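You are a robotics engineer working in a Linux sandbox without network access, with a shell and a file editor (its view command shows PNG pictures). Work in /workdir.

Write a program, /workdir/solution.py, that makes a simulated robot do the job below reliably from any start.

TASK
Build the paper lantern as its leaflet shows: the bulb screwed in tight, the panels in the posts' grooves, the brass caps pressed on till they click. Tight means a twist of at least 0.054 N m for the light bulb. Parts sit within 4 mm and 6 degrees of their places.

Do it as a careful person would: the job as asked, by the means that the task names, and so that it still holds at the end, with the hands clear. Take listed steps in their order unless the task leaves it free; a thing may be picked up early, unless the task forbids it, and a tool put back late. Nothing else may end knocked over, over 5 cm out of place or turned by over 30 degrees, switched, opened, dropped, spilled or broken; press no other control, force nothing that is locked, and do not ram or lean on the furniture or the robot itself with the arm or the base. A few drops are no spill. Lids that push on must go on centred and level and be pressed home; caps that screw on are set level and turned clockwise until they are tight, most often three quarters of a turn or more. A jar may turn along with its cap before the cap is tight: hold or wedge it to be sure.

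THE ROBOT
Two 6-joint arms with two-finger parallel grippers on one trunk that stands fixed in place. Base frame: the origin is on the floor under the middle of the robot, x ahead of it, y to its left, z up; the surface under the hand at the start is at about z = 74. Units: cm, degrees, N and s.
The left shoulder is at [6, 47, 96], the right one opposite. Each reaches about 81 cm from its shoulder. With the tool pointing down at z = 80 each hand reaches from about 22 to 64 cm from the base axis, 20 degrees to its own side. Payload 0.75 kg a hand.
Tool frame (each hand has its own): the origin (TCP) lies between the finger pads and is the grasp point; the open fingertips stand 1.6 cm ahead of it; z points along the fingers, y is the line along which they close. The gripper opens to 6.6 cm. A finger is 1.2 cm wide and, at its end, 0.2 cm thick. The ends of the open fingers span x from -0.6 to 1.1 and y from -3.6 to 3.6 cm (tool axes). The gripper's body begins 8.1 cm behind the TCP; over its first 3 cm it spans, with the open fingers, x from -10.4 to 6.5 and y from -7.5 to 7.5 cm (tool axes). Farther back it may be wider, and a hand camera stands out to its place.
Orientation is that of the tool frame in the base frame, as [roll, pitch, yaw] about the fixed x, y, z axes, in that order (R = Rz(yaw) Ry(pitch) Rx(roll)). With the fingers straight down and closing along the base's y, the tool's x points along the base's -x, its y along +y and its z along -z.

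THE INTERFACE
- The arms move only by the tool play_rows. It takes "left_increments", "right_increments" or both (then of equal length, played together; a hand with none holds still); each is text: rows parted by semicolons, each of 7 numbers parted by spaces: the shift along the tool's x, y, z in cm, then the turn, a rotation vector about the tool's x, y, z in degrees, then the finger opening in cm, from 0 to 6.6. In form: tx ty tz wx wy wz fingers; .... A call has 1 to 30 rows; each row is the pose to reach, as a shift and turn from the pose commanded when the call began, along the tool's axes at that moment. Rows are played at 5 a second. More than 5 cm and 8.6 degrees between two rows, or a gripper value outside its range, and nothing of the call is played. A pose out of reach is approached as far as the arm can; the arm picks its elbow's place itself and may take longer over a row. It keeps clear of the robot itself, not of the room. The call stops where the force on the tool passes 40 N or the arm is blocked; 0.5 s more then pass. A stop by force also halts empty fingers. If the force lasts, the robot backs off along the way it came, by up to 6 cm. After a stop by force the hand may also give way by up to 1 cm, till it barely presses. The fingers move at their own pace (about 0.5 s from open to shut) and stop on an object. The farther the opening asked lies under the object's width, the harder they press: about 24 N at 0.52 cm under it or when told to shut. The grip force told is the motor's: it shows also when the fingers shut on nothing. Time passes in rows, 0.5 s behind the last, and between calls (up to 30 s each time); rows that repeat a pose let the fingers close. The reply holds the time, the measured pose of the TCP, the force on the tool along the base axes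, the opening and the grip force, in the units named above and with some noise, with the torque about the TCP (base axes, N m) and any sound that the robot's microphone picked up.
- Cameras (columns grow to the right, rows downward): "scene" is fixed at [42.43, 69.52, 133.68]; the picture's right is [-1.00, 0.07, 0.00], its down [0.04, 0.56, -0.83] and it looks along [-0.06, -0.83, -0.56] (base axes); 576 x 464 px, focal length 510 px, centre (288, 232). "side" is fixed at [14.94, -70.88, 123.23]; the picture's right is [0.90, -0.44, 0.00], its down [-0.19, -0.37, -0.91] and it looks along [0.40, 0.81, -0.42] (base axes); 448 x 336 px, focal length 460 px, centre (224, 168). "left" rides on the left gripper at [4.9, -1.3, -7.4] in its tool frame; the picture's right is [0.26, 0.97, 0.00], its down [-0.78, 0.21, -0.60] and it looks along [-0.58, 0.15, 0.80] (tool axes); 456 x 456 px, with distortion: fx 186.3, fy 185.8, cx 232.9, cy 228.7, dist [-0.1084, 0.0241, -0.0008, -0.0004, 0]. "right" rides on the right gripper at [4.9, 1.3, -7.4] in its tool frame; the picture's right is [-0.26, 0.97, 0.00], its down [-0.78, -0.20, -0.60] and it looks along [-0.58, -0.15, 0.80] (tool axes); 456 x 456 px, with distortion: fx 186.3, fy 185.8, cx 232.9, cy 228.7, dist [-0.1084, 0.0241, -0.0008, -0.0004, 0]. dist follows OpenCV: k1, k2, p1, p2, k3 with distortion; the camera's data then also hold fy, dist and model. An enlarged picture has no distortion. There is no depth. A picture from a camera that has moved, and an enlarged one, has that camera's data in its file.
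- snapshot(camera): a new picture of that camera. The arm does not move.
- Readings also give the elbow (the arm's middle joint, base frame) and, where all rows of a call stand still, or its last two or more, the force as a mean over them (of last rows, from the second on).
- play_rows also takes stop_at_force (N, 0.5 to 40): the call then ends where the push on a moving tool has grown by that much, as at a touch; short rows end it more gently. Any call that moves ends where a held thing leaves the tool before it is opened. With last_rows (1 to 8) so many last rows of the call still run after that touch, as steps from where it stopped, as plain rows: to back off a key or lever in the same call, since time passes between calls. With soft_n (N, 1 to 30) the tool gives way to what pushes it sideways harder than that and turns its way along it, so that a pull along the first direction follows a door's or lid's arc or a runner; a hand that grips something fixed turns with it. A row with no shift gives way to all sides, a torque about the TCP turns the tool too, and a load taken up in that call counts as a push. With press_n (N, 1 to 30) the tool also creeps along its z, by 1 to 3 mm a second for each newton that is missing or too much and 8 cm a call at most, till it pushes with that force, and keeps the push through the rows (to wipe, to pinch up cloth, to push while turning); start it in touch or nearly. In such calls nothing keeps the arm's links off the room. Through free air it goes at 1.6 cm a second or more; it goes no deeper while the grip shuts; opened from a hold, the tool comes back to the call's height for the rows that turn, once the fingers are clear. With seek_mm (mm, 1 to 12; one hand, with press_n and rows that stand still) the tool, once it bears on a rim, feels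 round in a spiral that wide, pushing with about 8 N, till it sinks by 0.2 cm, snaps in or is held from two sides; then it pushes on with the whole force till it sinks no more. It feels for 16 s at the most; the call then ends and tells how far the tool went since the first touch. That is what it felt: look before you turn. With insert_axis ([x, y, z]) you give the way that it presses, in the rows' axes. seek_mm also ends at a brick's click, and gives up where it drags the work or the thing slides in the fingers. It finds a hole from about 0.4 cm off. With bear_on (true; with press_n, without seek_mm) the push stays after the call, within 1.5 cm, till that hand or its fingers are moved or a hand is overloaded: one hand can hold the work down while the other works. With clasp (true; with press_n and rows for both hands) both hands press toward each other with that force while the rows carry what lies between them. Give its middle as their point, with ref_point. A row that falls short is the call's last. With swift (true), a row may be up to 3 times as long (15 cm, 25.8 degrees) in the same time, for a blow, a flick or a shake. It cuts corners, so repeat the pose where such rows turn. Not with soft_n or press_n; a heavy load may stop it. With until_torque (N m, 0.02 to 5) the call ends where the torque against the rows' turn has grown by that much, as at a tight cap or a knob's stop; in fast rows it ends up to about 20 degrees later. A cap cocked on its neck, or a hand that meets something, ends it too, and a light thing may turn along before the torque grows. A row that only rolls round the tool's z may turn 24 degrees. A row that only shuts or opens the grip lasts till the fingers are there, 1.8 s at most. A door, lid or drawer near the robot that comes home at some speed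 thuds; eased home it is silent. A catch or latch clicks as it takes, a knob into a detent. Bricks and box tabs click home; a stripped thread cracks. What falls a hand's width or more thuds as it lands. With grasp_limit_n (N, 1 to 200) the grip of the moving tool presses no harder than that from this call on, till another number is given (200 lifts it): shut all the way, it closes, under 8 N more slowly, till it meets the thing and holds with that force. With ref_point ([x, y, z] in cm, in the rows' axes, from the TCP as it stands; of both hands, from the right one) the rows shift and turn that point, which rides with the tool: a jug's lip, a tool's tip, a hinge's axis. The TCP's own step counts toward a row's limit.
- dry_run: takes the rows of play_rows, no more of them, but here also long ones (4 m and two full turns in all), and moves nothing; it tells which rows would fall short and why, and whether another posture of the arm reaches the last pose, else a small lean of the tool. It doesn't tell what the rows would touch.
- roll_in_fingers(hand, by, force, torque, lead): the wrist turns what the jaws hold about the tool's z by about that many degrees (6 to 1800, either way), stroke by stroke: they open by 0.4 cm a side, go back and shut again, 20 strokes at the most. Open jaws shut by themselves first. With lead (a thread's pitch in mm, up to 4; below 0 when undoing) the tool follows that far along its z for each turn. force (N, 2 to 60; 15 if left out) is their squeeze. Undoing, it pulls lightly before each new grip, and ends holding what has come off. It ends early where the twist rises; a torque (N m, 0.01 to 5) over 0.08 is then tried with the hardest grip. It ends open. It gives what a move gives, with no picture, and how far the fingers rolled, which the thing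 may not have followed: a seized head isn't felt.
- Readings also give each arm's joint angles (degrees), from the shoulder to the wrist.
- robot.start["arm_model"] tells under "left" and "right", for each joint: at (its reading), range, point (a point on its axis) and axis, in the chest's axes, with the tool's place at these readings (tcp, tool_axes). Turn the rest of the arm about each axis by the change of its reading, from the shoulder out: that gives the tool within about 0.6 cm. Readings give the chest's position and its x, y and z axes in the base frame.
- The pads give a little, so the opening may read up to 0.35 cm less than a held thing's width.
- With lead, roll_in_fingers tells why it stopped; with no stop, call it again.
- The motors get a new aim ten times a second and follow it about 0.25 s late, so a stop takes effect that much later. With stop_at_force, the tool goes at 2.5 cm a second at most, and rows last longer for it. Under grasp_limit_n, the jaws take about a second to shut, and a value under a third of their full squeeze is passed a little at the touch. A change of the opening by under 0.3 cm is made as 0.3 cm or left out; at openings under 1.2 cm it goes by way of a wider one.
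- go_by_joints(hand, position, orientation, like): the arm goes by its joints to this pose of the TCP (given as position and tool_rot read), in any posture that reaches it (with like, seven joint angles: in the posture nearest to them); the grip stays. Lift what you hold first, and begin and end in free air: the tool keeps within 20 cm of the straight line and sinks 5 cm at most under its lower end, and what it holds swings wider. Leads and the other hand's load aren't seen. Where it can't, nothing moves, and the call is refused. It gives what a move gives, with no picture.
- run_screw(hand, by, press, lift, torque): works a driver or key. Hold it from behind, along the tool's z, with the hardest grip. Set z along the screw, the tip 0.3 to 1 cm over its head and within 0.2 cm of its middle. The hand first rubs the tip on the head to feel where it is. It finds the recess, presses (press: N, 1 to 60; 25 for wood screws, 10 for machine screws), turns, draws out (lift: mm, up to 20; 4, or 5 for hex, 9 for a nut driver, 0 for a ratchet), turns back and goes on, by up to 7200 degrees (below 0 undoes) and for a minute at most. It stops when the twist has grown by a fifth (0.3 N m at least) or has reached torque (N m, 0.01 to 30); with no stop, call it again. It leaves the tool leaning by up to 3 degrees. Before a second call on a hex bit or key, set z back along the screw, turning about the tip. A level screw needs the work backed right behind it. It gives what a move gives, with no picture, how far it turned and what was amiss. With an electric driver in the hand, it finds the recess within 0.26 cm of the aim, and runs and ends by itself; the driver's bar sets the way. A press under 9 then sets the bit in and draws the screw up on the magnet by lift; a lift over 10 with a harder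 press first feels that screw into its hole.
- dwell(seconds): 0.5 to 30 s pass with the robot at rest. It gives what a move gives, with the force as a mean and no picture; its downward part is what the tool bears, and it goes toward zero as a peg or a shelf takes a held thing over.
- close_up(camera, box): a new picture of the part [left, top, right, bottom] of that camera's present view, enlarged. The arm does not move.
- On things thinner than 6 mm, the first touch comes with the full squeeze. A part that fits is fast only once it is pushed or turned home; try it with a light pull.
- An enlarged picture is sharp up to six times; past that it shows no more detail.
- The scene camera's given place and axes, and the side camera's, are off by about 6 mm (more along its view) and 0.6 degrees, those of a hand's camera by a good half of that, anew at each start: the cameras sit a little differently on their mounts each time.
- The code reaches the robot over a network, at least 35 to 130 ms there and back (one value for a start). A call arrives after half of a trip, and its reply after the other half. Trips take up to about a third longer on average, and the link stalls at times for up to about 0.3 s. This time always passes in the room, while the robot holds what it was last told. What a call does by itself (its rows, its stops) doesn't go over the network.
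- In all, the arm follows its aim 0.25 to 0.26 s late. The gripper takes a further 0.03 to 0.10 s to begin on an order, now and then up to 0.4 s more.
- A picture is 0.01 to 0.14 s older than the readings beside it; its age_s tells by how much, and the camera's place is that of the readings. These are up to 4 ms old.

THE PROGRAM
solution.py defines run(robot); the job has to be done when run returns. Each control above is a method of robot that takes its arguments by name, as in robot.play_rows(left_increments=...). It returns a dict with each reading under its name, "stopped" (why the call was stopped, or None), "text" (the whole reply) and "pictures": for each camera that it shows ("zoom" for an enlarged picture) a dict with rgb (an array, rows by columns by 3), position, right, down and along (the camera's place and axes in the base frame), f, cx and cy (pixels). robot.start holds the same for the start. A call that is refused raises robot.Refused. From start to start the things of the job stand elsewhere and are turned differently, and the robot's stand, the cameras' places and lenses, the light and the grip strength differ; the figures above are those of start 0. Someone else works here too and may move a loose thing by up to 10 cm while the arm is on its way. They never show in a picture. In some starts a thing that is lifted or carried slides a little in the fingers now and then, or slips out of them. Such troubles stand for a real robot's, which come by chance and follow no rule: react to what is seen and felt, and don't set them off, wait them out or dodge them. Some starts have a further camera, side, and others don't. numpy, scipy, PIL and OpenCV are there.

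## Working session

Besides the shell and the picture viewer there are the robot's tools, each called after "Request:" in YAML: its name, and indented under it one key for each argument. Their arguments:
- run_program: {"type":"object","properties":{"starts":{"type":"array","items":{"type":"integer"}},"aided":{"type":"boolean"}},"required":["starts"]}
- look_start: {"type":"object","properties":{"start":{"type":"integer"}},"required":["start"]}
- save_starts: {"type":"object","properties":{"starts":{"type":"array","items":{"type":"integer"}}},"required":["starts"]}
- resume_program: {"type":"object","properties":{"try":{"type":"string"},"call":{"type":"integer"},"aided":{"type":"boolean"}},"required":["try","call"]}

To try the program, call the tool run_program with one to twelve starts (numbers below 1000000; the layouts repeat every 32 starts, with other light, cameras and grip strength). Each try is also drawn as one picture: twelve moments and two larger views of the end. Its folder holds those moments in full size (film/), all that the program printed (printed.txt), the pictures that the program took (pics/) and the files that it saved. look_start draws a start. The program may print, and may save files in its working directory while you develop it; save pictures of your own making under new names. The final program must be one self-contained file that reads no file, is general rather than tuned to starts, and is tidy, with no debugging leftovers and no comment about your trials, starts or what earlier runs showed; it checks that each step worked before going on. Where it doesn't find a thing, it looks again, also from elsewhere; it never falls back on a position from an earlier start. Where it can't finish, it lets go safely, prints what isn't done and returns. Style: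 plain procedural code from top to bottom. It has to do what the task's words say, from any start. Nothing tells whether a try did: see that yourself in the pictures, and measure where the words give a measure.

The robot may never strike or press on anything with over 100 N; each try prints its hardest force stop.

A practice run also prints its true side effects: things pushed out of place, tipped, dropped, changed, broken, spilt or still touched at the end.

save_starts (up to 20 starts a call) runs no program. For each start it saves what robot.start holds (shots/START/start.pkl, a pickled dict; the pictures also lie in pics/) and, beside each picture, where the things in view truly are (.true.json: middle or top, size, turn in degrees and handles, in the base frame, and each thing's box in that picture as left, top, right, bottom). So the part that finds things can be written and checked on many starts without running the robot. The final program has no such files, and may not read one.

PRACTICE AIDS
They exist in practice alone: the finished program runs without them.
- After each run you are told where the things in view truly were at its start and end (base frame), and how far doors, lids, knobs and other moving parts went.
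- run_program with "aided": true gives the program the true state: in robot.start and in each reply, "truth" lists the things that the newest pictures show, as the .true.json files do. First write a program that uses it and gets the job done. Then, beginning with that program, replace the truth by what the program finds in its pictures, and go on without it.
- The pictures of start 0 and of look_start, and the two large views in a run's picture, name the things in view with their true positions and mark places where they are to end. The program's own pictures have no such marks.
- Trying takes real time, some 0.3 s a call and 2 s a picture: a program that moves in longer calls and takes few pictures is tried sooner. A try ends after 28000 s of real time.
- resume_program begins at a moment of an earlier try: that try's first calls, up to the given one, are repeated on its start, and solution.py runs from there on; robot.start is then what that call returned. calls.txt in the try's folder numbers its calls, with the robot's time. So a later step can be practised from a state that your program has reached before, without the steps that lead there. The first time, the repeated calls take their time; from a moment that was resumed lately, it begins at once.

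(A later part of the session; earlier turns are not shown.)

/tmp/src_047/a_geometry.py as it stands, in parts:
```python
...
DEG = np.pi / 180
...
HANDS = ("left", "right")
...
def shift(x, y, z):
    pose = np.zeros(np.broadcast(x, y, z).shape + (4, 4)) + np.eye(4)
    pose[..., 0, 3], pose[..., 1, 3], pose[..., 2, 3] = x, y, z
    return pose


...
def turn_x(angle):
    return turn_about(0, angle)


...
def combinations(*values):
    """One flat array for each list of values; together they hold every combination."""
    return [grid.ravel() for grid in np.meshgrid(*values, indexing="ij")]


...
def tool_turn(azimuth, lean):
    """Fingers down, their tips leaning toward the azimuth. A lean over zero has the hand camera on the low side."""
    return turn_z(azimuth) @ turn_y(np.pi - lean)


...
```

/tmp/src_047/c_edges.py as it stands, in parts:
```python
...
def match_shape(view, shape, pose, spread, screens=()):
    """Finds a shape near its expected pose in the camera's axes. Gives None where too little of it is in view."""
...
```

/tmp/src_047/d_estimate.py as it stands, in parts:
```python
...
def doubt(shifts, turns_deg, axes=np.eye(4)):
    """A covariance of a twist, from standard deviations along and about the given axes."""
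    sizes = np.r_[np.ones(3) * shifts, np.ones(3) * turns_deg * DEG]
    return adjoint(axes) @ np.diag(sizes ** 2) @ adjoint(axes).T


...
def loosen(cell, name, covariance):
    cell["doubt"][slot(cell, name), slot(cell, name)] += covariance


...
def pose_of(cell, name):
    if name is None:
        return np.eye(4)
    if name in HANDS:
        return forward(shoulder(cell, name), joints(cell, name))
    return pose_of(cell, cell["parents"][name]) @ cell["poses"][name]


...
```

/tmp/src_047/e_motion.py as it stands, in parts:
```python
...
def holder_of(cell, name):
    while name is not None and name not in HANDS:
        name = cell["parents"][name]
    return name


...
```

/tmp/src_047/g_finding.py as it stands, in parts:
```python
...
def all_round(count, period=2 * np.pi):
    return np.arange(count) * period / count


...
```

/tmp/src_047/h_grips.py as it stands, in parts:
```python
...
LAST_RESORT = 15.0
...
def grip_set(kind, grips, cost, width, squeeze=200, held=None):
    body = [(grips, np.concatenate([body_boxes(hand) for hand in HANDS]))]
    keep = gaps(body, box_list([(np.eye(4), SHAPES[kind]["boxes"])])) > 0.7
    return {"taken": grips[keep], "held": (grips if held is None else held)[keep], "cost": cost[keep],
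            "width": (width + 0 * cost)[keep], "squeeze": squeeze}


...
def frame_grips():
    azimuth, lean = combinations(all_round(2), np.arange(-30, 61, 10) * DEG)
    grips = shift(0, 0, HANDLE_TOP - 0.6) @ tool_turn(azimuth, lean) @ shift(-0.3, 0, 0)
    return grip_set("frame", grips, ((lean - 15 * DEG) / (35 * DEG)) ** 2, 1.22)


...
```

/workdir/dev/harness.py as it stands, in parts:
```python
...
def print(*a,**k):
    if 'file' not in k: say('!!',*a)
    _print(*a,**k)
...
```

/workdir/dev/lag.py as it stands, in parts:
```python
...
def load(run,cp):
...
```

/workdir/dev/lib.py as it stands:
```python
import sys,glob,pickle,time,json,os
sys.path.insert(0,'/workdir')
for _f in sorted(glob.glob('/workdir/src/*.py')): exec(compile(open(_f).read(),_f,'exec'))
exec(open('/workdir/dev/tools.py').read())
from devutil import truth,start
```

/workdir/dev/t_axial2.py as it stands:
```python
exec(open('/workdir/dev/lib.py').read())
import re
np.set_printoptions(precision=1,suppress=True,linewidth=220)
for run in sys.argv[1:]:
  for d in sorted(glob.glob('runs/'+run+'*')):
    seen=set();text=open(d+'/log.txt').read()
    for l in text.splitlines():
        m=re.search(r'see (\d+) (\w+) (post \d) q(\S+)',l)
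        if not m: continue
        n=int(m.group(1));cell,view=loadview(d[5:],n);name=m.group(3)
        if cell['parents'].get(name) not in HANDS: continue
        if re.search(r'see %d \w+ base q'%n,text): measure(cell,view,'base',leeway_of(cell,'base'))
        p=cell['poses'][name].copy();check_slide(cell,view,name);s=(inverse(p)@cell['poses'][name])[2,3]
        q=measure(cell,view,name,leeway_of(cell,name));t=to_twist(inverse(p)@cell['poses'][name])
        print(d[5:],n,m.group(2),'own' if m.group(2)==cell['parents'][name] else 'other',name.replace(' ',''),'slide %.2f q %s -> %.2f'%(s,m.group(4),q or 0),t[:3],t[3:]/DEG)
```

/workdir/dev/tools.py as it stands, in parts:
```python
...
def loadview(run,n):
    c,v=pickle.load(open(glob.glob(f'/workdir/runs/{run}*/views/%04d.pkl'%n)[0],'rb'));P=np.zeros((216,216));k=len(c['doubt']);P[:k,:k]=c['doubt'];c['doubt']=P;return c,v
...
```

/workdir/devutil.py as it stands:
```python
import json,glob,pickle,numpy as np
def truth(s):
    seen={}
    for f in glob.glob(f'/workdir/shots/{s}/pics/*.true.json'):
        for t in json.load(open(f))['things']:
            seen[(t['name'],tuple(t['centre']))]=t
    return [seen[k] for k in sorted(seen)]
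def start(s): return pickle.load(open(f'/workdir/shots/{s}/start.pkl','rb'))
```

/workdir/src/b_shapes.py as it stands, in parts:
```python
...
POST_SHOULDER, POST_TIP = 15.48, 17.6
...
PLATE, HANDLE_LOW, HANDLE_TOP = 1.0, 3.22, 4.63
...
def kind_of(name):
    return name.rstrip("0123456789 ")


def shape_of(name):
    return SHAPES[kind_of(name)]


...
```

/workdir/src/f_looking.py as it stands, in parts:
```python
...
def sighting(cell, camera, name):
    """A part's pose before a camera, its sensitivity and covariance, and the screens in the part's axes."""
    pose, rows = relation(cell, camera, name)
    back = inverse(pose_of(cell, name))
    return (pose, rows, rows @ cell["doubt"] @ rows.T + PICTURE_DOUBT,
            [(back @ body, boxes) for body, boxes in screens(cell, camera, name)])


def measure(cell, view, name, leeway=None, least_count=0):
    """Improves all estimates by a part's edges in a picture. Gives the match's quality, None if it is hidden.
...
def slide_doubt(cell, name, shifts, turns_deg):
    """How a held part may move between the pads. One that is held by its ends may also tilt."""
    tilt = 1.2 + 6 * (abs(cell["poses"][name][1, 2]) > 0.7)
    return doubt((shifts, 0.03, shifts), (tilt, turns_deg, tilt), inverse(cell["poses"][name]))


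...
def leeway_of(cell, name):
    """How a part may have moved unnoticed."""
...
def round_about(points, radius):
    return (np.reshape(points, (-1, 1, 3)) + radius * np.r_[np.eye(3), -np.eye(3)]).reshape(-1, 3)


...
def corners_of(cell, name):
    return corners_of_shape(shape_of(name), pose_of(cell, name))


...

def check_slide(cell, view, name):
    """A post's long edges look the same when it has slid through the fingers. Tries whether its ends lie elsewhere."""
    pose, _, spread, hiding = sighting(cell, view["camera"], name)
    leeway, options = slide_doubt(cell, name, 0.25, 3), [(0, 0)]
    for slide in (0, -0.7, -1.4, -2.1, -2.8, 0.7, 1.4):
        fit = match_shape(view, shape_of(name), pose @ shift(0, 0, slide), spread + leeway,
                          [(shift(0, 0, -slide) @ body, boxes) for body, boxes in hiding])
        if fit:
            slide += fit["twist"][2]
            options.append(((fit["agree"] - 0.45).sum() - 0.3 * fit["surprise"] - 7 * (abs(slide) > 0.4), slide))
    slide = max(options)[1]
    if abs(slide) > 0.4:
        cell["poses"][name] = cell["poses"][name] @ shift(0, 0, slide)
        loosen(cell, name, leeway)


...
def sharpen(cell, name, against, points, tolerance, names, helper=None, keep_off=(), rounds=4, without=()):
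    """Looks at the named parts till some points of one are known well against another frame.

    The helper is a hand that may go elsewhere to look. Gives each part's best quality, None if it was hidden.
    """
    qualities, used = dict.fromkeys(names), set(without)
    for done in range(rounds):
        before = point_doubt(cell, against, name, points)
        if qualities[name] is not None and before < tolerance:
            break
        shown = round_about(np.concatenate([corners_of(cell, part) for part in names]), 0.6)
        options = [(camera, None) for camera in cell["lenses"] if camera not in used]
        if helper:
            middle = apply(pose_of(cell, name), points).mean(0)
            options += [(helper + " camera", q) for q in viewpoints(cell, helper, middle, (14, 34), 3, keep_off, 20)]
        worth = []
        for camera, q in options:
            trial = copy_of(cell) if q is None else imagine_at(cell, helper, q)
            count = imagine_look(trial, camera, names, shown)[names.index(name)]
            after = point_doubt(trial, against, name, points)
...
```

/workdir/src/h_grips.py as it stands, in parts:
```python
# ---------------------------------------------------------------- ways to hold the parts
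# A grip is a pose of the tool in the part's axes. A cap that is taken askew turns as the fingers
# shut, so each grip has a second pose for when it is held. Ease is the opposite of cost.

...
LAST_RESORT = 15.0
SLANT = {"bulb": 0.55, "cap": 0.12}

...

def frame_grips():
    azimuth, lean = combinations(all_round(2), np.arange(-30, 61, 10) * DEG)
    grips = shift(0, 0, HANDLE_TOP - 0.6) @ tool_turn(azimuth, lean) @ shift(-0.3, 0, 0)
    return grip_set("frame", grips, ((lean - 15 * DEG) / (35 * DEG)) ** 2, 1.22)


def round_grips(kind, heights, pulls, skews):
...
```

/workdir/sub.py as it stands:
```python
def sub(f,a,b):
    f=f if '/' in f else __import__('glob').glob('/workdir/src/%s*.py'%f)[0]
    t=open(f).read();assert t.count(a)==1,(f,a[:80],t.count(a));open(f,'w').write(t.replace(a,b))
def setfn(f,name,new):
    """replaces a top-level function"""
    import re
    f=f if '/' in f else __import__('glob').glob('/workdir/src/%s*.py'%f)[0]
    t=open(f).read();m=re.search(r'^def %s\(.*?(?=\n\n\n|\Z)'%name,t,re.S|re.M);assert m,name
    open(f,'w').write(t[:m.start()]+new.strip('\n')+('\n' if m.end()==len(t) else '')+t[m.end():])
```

View /tmp/m.png

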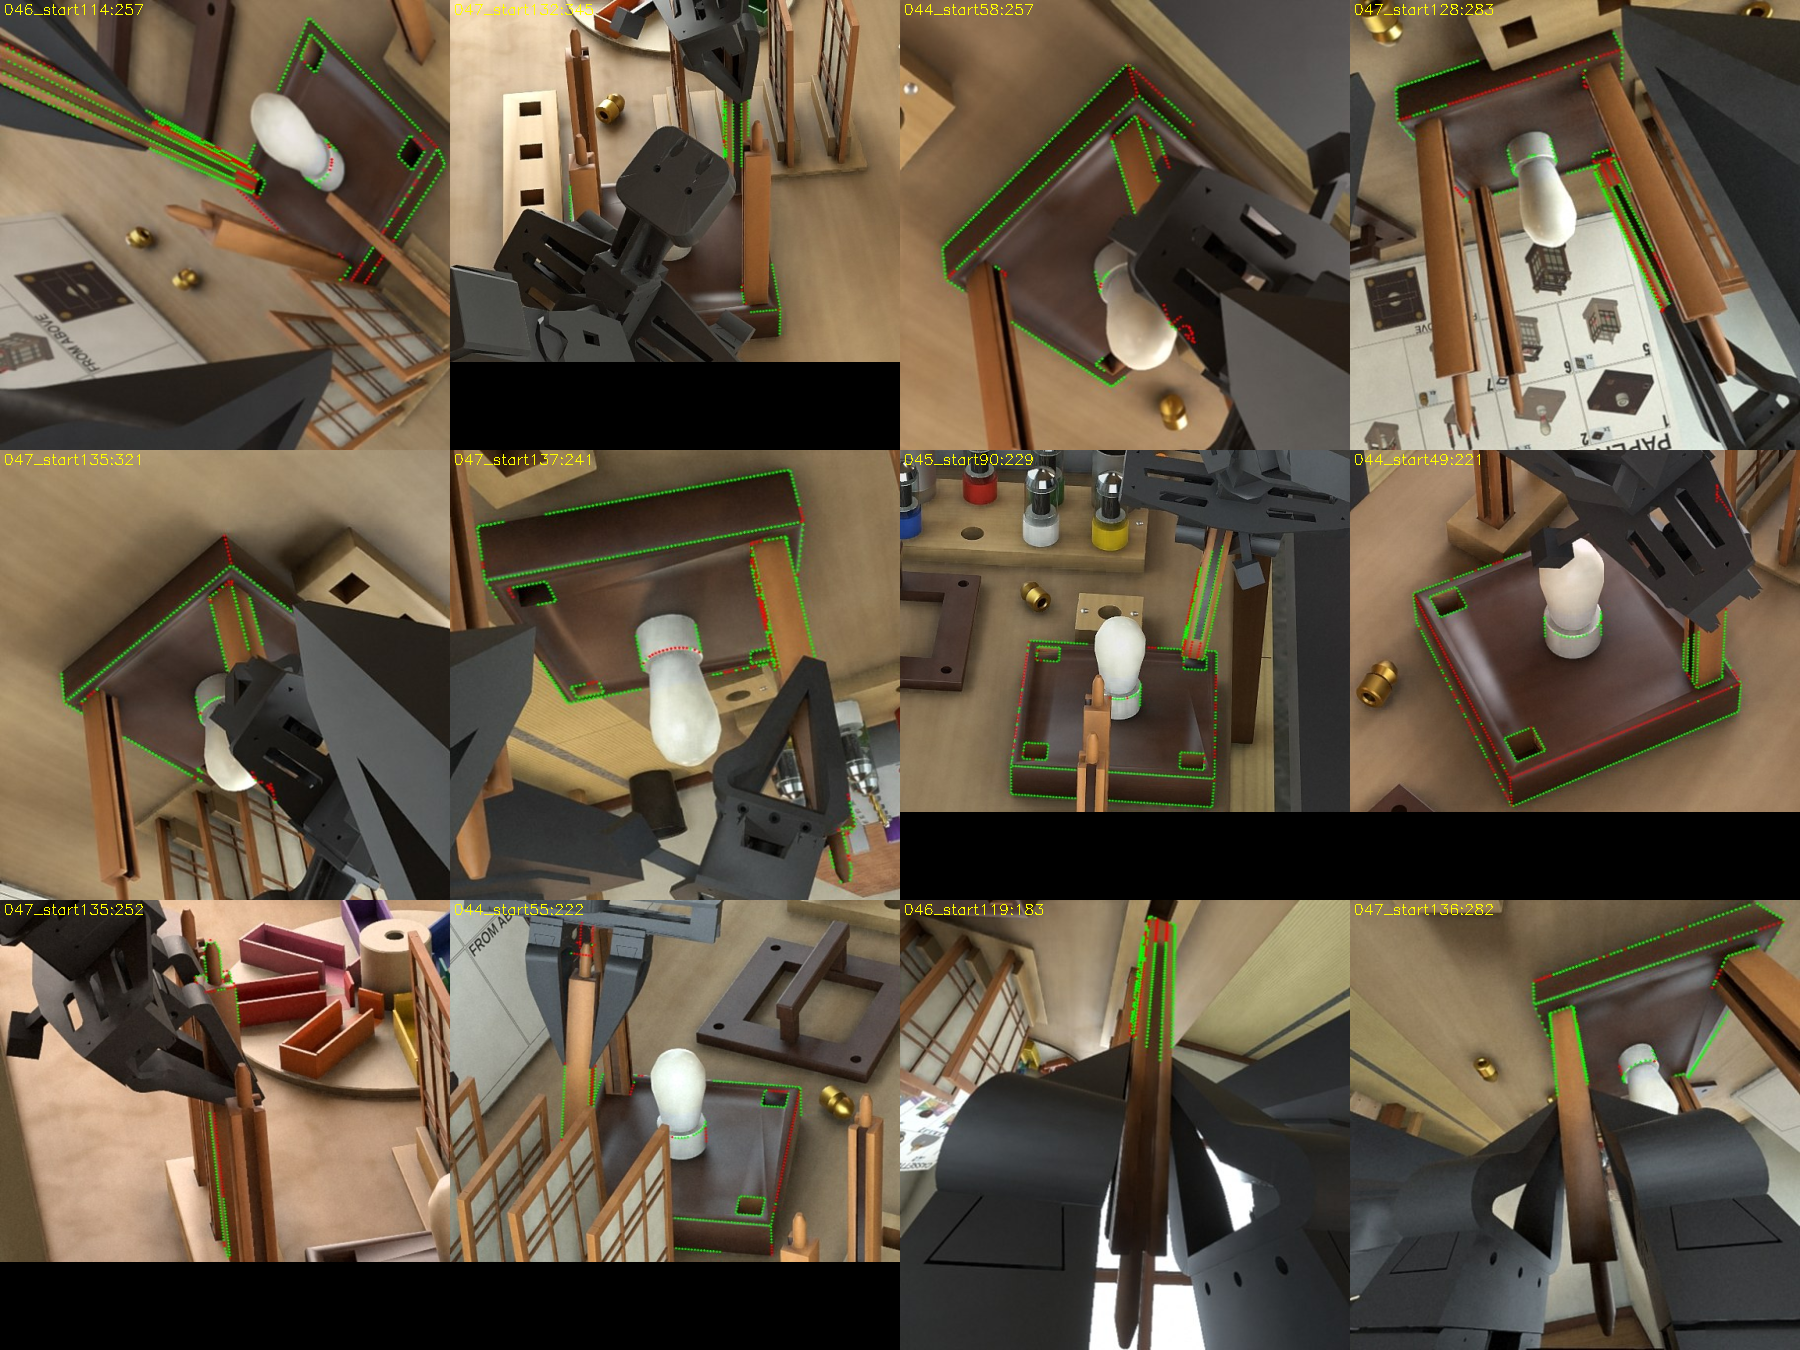

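```bash
cd /workdir && cat > dev/t_axial3.py <<'E'
exec(open('/workdir/dev/lib.py').read())
import re
out=[]
for run in sys.argv[2:]:
  for d in sorted(glob.glob('runs/'+run+'*')):
    text=open(d+'/log.txt').read()
    for l in text.splitlines():
        m=re.search(r'see (\d+) (\w+) (post \d) q(\S+)',l)
        if not m: continue
        n=int(m.group(1));cell,view=loadview(d[5:],n);name=m.group(3)
        if cell['parents'].get(name) not in HANDS: continue
        if re.search(r'see %d \w+ base q'%n,text): measure(cell,view,'base',leeway_of(cell,'base'))
        pose, _, spread, hiding = sighting(cell, view["camera"], name);R=[]
        for leeway in (doubt((0,0,0.25),0), slide_doubt(cell, name, 0.25, 3)):
          rows=[]
          for slide in (0, -0.7, -1.4, -2.1, 0.7, 1.4):
            fit = match_shape(view, shape_of(name), pose @ shift(0, 0, slide), spread + leeway,[(shift(0, 0, -slide) @ body, boxes) for body, boxes in hiding])
            if fit:
                ends=(np.abs(fit['samples'][1][:,2])<.9)|(fit['samples'][0][:,2]>POST_SHOULDER)
                rows.append((slide+fit['twist'][2],fit['agree'].sum(),fit['count'],fit['surprise'],fit['agree'][ends].sum(),ends.sum()))
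          R.append(np.array(rows))
        out.append((d[5:],n,name,m.group(2)==cell['parents'][name],pose_of(cell,name)[2,3],R))
pickle.dump(out,open(sys.argv[1],'wb'))
E
export OMP_NUM_THREADS=1 OPENBLAS_NUM_THREADS=1; (python3 dev/t_axial3.py /tmp/ax1.pkl 047 044 &  python3 dev/t_axial3.py /tmp/ax2.pkl 046 045; wait)
cat > /tmp/t.py <<'E'
import pickle,numpy as np
D=pickle.load(open('/tmp/ax1.pkl','rb'))+pickle.load(open('/tmp/ax2.pkl','rb'))
true={('045_start10','post 1'),('045_start109','post 1'),('045_start82','post 1'),('045_start87','post 1'),('047_start128','post 1'),('047_start132','post 2'),('047_start133','post 3'),('047_start133','post 4'),('044_start55','post 3')}
def gain(R,pen,we,ws,up):
    m=R[:,1]-pen*R[:,2]-ws*R[:,3]+we*(R[:,4]-pen*R[:,5]);near=np.abs(R[:,0])<0.7;far=(R[:,0]>0.7) if up else (R[:,0]<-0.7)
    if not near.any(): near[0]=True
    return (m[far].max()-m[near].max()) if far.any() else -9
for lee in (0,1):
 for pen,we,ws in [(.45,0,.3),(.3,0,.3),(.15,0,.3),(.3,0,1),(.15,2,.5),(.3,2,.5),(.15,2,1.5),(.3,2,1.5),(.15,10,3),(.3,10,3)]:
  for up in (0,):
    G=[(gain(R[lee],pen,we,ws,up),(r,p) in true,z) for r,n,p,own,z,R in D if len(R[lee]) and (z>75.5 or z<74.3)]
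    F=sorted([g for g,t,z in G if not t])[::-1];T=np.array([g for g,t,z in G if t])
    U=sorted([gain(R[lee],pen,we,ws,1) for r,n,p,own,z,R in D if len(R[lee]) and z>75.5 and (r,p) not in true])[::-1]
    print(lee,pen,we,ws,'false',np.round(F[:6]),'true above top/3rd false',(T>F[0]).sum(),(T>F[2]).sum(),(T>F[5]).sum(),'up',np.round(U[:4]))
E
python3 /tmp/t.py
```

```text
0 0.45 0 0.3 false [36. 13.  4.  4.  1.  1.] true above top/3rd false 7 30 36 up [10.  8.  8.  6.]
0 0.3 0 0.3 false [34.  4.  3.  3.  1.  0.] true above top/3rd false 7 31 36 up [14.  9.  9.  7.]
0 0.15 0 0.3 false [31.  5.  4.  3.  2.  1.] true above top/3rd false 7 31 36 up [28. 26. 16. 12.]
0 0.3 0 1 false [36.  3.  0.  0. -0. -0.] true above top/3rd false 6 37 38 up [10.  9.  9.  7.]
0 0.15 2 0.5 false [81.  2. -0. -1. -1. -2.] true above top/3rd false 7 38 38 up [12.  9.  8.  6.]
0 0.3 2 0.5 false [87.  4.  0. -1. -1. -1.] true above top/3rd false 7 40 41 up [18.  8.  6.  4.]
0 0.15 2 1.5 false [84.  1.  0. -0. -1. -1.] true above top/3rd false 7 36 37 up [12.  8.  7.  5.]
0 0.3 2 1.5 false [91.  1.  0. -0. -1. -1.] true above top/3rd false 7 40 41 up [18.  9.  7.  7.]
0 0.15 10 3 false [287.   9.   5.   0.  -0.  -1.] true above top/3rd false 7 37 39 up [32. 22.  2.  1.]
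0 0.3 10 3 false [308.  14.  11.   5.   1.   1.] true above top/3rd false 7 37 41 up [66. 11.  2.  1.]
1 0.45 0 0.3 false [38. 12. 12.  2.  1.  1.] true above top/3rd false 7 25 38 up [16. 10.  9.  5.]
1 0.3 0 0.3 false [36. 24.  9.  6.  2.  1.] true above top/3rd false 8 27 38 up [15. 13. 10.  3.]
1 0.15 0 0.3 false [37. 34. 19.  3.  3.  2.] true above top/3rd false 7 16 33 up [14. 14. 11.  5.]
1 0.3 0 1 false [37. 19.  1.  0.  0.  0.] true above top/3rd false 9 38 39 up [15. 13. 10.  3.]
1 0.15 2 0.5 false [86. 28. -0. -0. -1. -1.] true above top/3rd false 7 40 41 up [10.  3.  2.  2.]
1 0.3 2 0.5 false [91. 19. -0. -0. -1. -1.] true above top/3rd false 6 43 44 up [11.  2.  2.  1.]
1 0.15 2 1.5 false [87. 17.  2. -0. -0. -0.] true above top/3rd false 7 36 39 up [9. 3. 2. 1.]
1 0.3 2 1.5 false [92.  8.  1. -0. -0. -0.] true above top/3rd false 6 43 43 up [10.  2.  2.  1.]
1 0.15 10 3 false [294.  14.   0.  -0.  -1.  -1.] true above top/3rd false 7 41 42 up [26.  3.  2.  0.]
1 0.3 10 3 false [309.  10.   6.   1.   0.  -0.] true above top/3rd false 7 42 43 up [18.  2.  2.  2.]
```

```bash
cd /workdir && cat >> /tmp/t.py <<'E'
print()
for r,n,p,own,z,R in D:
    if len(R[0]):
        g,u=gain(R[0],.3,0,1,0),gain(R[0],.3,0,1,1)
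        if (r,p) not in true and (g>3 or u>7): print(r,n,p,own,round(z,1),round(g),round(u),R[0][:,0].round(1))
E
python3 /tmp/t.py | tail -n +21; ./lg 047_start135 see | awk -F'[][ ]' '$2>=247 && $2<=270' | grep -v " base q" | cut -c1-150
```

```text
047_start123 237 post 2 False 77.9 -36 7 [-0.2 -0.2 -1.8 -2.4  0.3  0.9]
047_start123 239 post 2 False 78.1 3 1 [ 0.  -0.5 -1.4 -2.1  0.7  1.4]
047_start135 252 post 2 False 78.5 36 -10 [-0.8 -0.8 -1.1 -1.7  0.1  1.1]
047_start135 289 post 1 True 78.0 -30 10 [-0.  -0.  -0.8 -1.7 -0.   0.8]
044_start53 242 post 2 True 74.9 2 24 [-0.2 -0.8 -1.4 -2.1  0.5  1.3]
044_start53 263 post 1 True 75.1 -8 10 [-0.  -0.9 -0.9 -1.6 -0.   1.7]
046_start114 257 post 2 False 77.7 -22 9 [-0.  -0.7 -1.4 -1.6  0.6  1.6]
046_start116 325 post 1 True 74.7 -25 19 [-0.1 -0.1 -0.8 -2.1  0.6  1.7]
046_start119 209 post 3 False 78.0 -30 9 [ 0.4 -0.6 -1.3 -2.   0.4  1.7]
046_start81 225 post 3 False 74.9 4 7 [ 0.6 -0.7 -1.4 -2.1  0.9  1.3]
046_start81 283 post 4 True 75.0 -36 12 [-0.1 -0.2 -1.  -1.7  0.2  1.5]
045_start9 283 post 1 False 74.9 -10 13 [ 0.1 -0.6 -1.3 -2.2  0.6  1.6]
[247 438s]    see 247 right post 2 q0.78 n256 s3  [ 0.03 -0.13  0.06] [-0.   0.  -0.3]
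[252 444s]    see 252 scene post 2 q0.65 n173 s11  [-0.05  0.09 -0.73] [ 0.8 -0.9 -0.5]
[252 444s]   -> line_up None sd 0.162 mm [295.2  81.7 777.8] deg [ 0.8 -0.9  1.6]
[252 444s]   -> pick_up width 1.50
[256 455s]    see 256 right post 2 q0.77 n132 s1  [ 0.12 -0.12 -0.01] [-0.8 -0.9 -1.1]
[257 455s]    see 257 left post 2 q0.73 n228 s3  [-0.04  0.02  0.03] [-0.1 -0.4  0.8]
[257 455s]   -> line_up base sd 0.055 mm [-50.5 -58.4  39.7] deg [-6.3 -6.8 -0.4]
[258 456s]   -> hover mm [-0.8  0.4 -0.8] deg [ 0.1 -0.  -0.1]
[259 457s]   -> ease_in mm [ 2.9 -2.7  7. ] deg [-0.6 -0.1  0.4] F [-0.59 -0.54 -1.2 ] read [6.7 5.  1.6]
[260 461s]   -> ease_in mm [ 3.9 -2.8  9.6] deg [-0.8 -0.8 -0.2] F [-0.29 -0.27 -1.5 ] read [-4.9 -4.   9.4]
[261 462s]   -> ease_in mm [-0.5  1.  -0.5] deg [0.1 0.3 0.2] F [0. 0. 0.] read [ 0.1  0.4 -4.3]
[265 470s]    see 265 left post 2 q0.74 n197 s1  [ 0.14  0.04 -0.47] [-0.4 -2.5 -0.1]
[267 472s]    see 267 left post 2 q0.65 n145 s2  [-0.01 -0.   -0.01] [0.4 1.9 0.2]
[268 472s]    see 268 left post 2 q0.65 n142 s0  [ 0.   -0.   -0.01] [ 0.  -0.   0.2]
[268 472s]   -> line_up base sd 0.043 mm [-50.8 -56.7  34.8] deg [-5.6 -6.   0.4]
[269 473s]   -> hover mm [-0.9  0.5 -0.7] deg [ 0.1 -0.   0.1]
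[270 475s]   -> ease_in mm [-1.   0.8  0.4] deg [-0.1  0.2  0.5] F [-0.59 -0.54 -1.2 ] read [ 7.6  5.6 -1.3]
```

```bash
cd /workdir && cat > /tmp/e.py <<'E'
from sub import *
setfn('f_','check_slide','''def check_slide(cell, view, name):
    """A post's long edges look the same when it has slid down in the fingers. Tries whether its ends lie lower."""
    pose, _, spread, hiding = sighting(cell, view["camera"], name)
    lengthwise, options = doubt((0, 0, 0.25), 0), [(0, 0)]
    for slide in (0, -0.7, -1.4, -2.1):
        fit = match_shape(view, shape_of(name), pose @ shift(0, 0, slide), spread + lengthwise * (slide < 0),
                          [(shift(0, 0, -slide) @ body, boxes) for body, boxes in hiding])
        if fit:
            merit = (fit["agree"] - 0.3).sum() - fit["surprise"]
            options.append((merit - 6, slide + fit["twist"][2]) if slide else (merit, 0))
    if max(options)[1]:
        cell["poses"][name] = cell["poses"][name] @ shift(0, 0, max(options)[1])
        loosen(cell, name, lengthwise)
''')
sub('f_','''        shown = round_about(np.concatenate([corners_of(cell, part) for part in names]), 0.6)
''','''        shown = round_about(np.concatenate([corners_of(cell, part) for part in names]), border)
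''')
sub('f_','''    qualities, used = dict.fromkeys(names), set(without)
''','''    qualities, used = dict.fromkeys(names), set(without)
    border = 2.0 if kind_of(name) == "post" and holder_of(cell, name) else 0.6
''')
setfn('h_','frame_grips','''def frame_grips():
    azimuth, lean, skew = combinations(all_round(2), np.arange(-30, 61, 10) * DEG, np.arange(-30, 31, 15) * DEG)
    middle, grips = shift(0, 0, HANDLE_TOP - 0.6), tool_turn(azimuth, lean) @ shift(-0.3, 0, 0)
    cost = ((lean - 15 * DEG) / (35 * DEG)) ** 2 + LAST_RESORT * (skew != 0)
    return grip_set("frame", middle @ turn_x(skew) @ grips, cost, 1.22 + 1.4 * np.abs(skew), held=middle @ grips)
''')
sub('h_','SLANT = {"bulb": 0.55, "cap": 0.12}','SLANT = {"bulb": 0.55, "frame": 0.55, "cap": 0.12}')
sub('h_','''A cap that is taken askew turns as the fingers
# shut, so each''','''A part that is taken askew turns as the fingers
# shut, so each''')
E
PYTHONPATH=/workdir python3 /tmp/e.py
export OMP_NUM_THREADS=1 OPENBLAS_NUM_THREADS=1; (python3 dev/t_axial2.py 047 044 > /tmp/ax47.txt &  python3 dev/t_axial2.py 046 045 > /tmp/ax46.txt; wait); cat /tmp/ax4[67].txt | awk '$7>0.1||$7<-0.1{print $1,$2,$4,$5,$7,$9,$11}' | paste - - ; sed -n '/^def tipped_post/,/^def set_post/p;/^def depth_at/,/^$/p' src/j_*.py; grep -n '"frame"' src/k_*.py
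```

```text
046_start113 242 other post4 -0.50 0.82 0.82	046_start114 224 other post3 -0.23 0.57 0.67
046_start114 266 other post2 0.12 0.55 0.60	046_start114 269 other post2 -0.28 0.76 0.79
046_start118 280 own post3 -0.13 0.54 0.59	046_start81 218 other post3 -0.50 0.80 0.84
045_start10 275 other post1 -1.16 0.78 0.79	045_start111 300 own post4 -0.16 0.75 0.72
045_start82 209 other post3 -0.24 0.78 0.79	045_start82 279 other post1 -1.00 0.78 0.83
045_start82 280 other post1 -1.05 0.73 0.73	045_start82 281 own post1 -0.77 0.69 0.66
045_start87 183 other post1 -1.16 0.75 0.78	045_start87 188 other post1 -0.86 0.81 0.83
045_start87 189 own post1 -2.26 0.85 0.74	045_start87 190 other post1 -0.43 0.69 0.78
045_start87 191 other post1 -1.15 0.68 0.79	045_start9 222 other post2 -0.13 0.72 0.72
047_start128 187 other post1 -0.42 0.66 0.60	047_start131 333 other post3 -0.38 0.89 0.81
047_start132 263 other post2 -2.00 0.49 0.60	047_start132 266 own post2 -1.33 0.63 0.71
047_start132 290 other post2 -0.99 0.89 0.95	047_start132 292 other post2 -0.98 0.80 0.87
047_start132 293 other post2 -0.97 0.55 0.63	047_start132 294 other post2 -0.98 0.81 0.87
047_start132 295 own post2 -0.94 0.66 0.78	047_start133 225 other post4 -2.34 0.52 0.69
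047_start133 226 other post4 -2.30 0.71 0.84	047_start133 230 own post4 -1.86 0.83 0.82
047_start133 231 other post4 -1.94 0.73 0.82	047_start133 235 other post4 -1.74 0.64 0.82
047_start133 236 own post4 -2.13 0.84 0.84	047_start133 241 other post4 -1.48 0.71 0.92
047_start133 242 own post4 -1.58 0.80 0.85	047_start133 288 own post3 -2.33 0.92 0.80
047_start133 291 own post3 -2.17 0.69 0.68	047_start133 296 other post3 -1.66 0.20 0.81
047_start133 297 own post3 -2.17 0.73 0.60	047_start133 309 other post3 -1.96 0.62 0.84
047_start133 315 own post3 -1.91 0.87 0.83	047_start133 316 other post3 -1.36 0.73 0.74
047_start134 265 other post3 -0.86 0.87 0.86	047_start135 252 other post2 -0.77 0.65 0.66
047_start135 257 other post2 -0.34 0.73 0.79	044_start48 243 other post3 -0.22 0.70 0.70
044_start49 242 own post1 -0.22 0.79 0.76	044_start49 271 other post4 0.15 0.79 0.80
044_start49 278 own post4 -0.13 0.64 0.65	044_start55 215 other post3 -0.16 0.76 0.73
044_start55 222 other post3 -1.74 0.46 0.62	044_start56 265 other post4 -0.13 0.71 0.85
044_start56 299 other post1 -0.33 0.80 0.83	
def depth_at(cell, name, place):
    """How far the origin of a part lies below a place."""
    return -(inverse(place) @ pose_of(cell, name))[2, 3]

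def tipped_post(hole, side, inset, height):
    """A post that leans toward one corner of its hole, its lowest point inset from that corner and at a height."""
    lowest = np.r_[0.8 * side, 0]
    lean = from_twist(np.r_[0, 0, 0, 8 * DEG * unit(np.cross(Z, lowest))])
    return hole @ shift(*(0.8 - inset) * side, height) @ lean @ shift(*-lowest)


def tipping_sides(cell, hand, hole):
    """The two corners of a hole that lie toward the hand, the one that leaves the arm more room first."""
    toward = CORNERS[np.argsort(CORNERS @ (inverse(hole) @ tool_for(cell, hand, hole))[:2, 2])[:2]]
    tools = tool_for(cell, hand, np.array([tipped_post(hole, side, 0.3, 1.6) for side in toward]))
    bend = joint_room(posture(shoulder(cell, hand), tools))
    free = clearance(cell, hand, tools, 1.6, room(cell)) + np.minimum(10 * bend, 1)
    return toward[np.argsort(-free)[[0, int(free.min() > 0.5)]]]


def set_post(cell, name, corner):
130:        yield best_clearing(cell, name, path)[0] if name == "frame" else best_taking(cell, name) - RELAY_COST
152:        cost = 20 if name == "frame" else RELAY_COST if best_taking(cell, name) > -np.inf else HOPELESS
267:    goals, bare, spare = seat(cell, GOALS["frame"][0]), copy_of(cell), []
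270:    if max(best_move(cell, "frame", goals)[0], best_relay(cell, "frame", goals, cell)[0]) < -LAST_RESORT:
271:        place = best_relay(bare, "frame", goals, bare)[3]
```

```bash
cd /workdir && ls runs/035_start69/ runs/035_start69/film | head -40 | tr '\n' ' '; for f in runs/04[4-7]*/log.txt; do grep -B1 "let_go .* post" $f | grep line_up; done | sed 's/.*mm \[//;s/\] deg \[/ /;s/\]//' | awk '{x=$1<0?-$1:$1;y=$2<0?-$2:$2; d=sqrt((x-54.4)^2+(y-54.4)^2); printf "%.1f %.1f\n", d, $3-8}' | sort -n | tail -8 | tr '\n' ';'; python3 - <<'E'
import glob
from PIL import Image
f=sorted(glob.glob('/workdir/runs/035_start69/film/*'))[-1];Image.open(f).save('/tmp/m.png');print(f)
E
```

```text
runs/035_start69/: calls.pkl calls.txt cp_0075.pkl cp_0090.pkl cp_0123.pkl cp_0196.pkl cp_0217.pkl cp_0241.pkl cp_0285.pkl cp_0338.pkl cp_0362.pkl cp_0391.pkl film.png log.txt printed.txt solution.py 2.6 3.2;2.7 1.0;3.3 -0.7;3.8 0.3;4.1 1.2;4.1 3.2;4.8 2.9;31.1 3.3;ls: cannot access 'runs/035_start69/film': No such file or directory
Traceback (most recent call last):
  File "<stdin>", line 3, in <module>
IndexError: list index out of range
```

View /tmp/m.png

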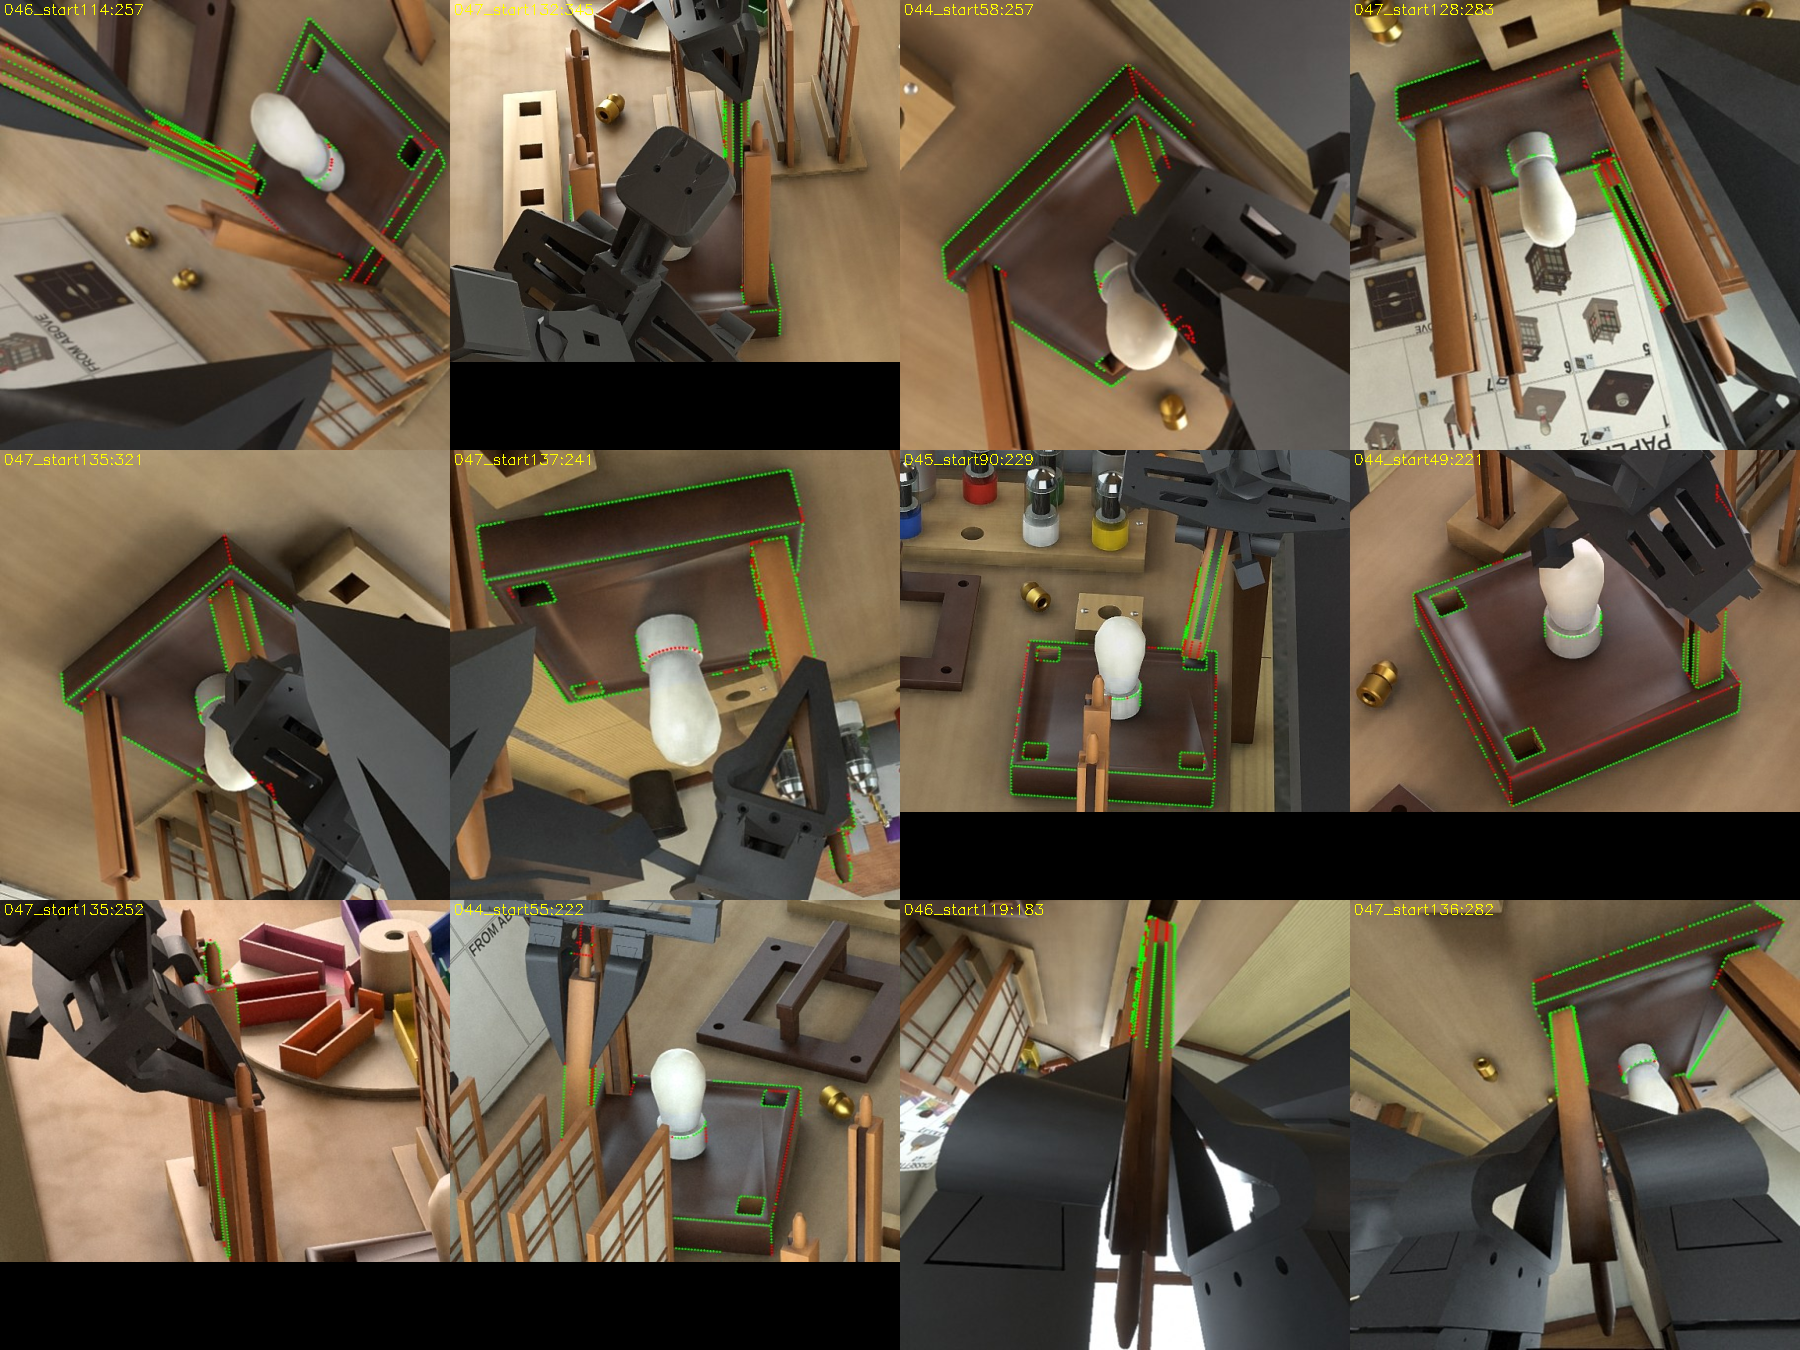

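```bash
cd /workdir && python3 - <<'E'
from PIL import Image
im=Image.open('runs/035_start69/film.png');print(im.size);w,h=im.size;im.crop((0,int(h*.55),w,h)).save('/tmp/m.png')
E
```

```text
(1280, 1000)
```

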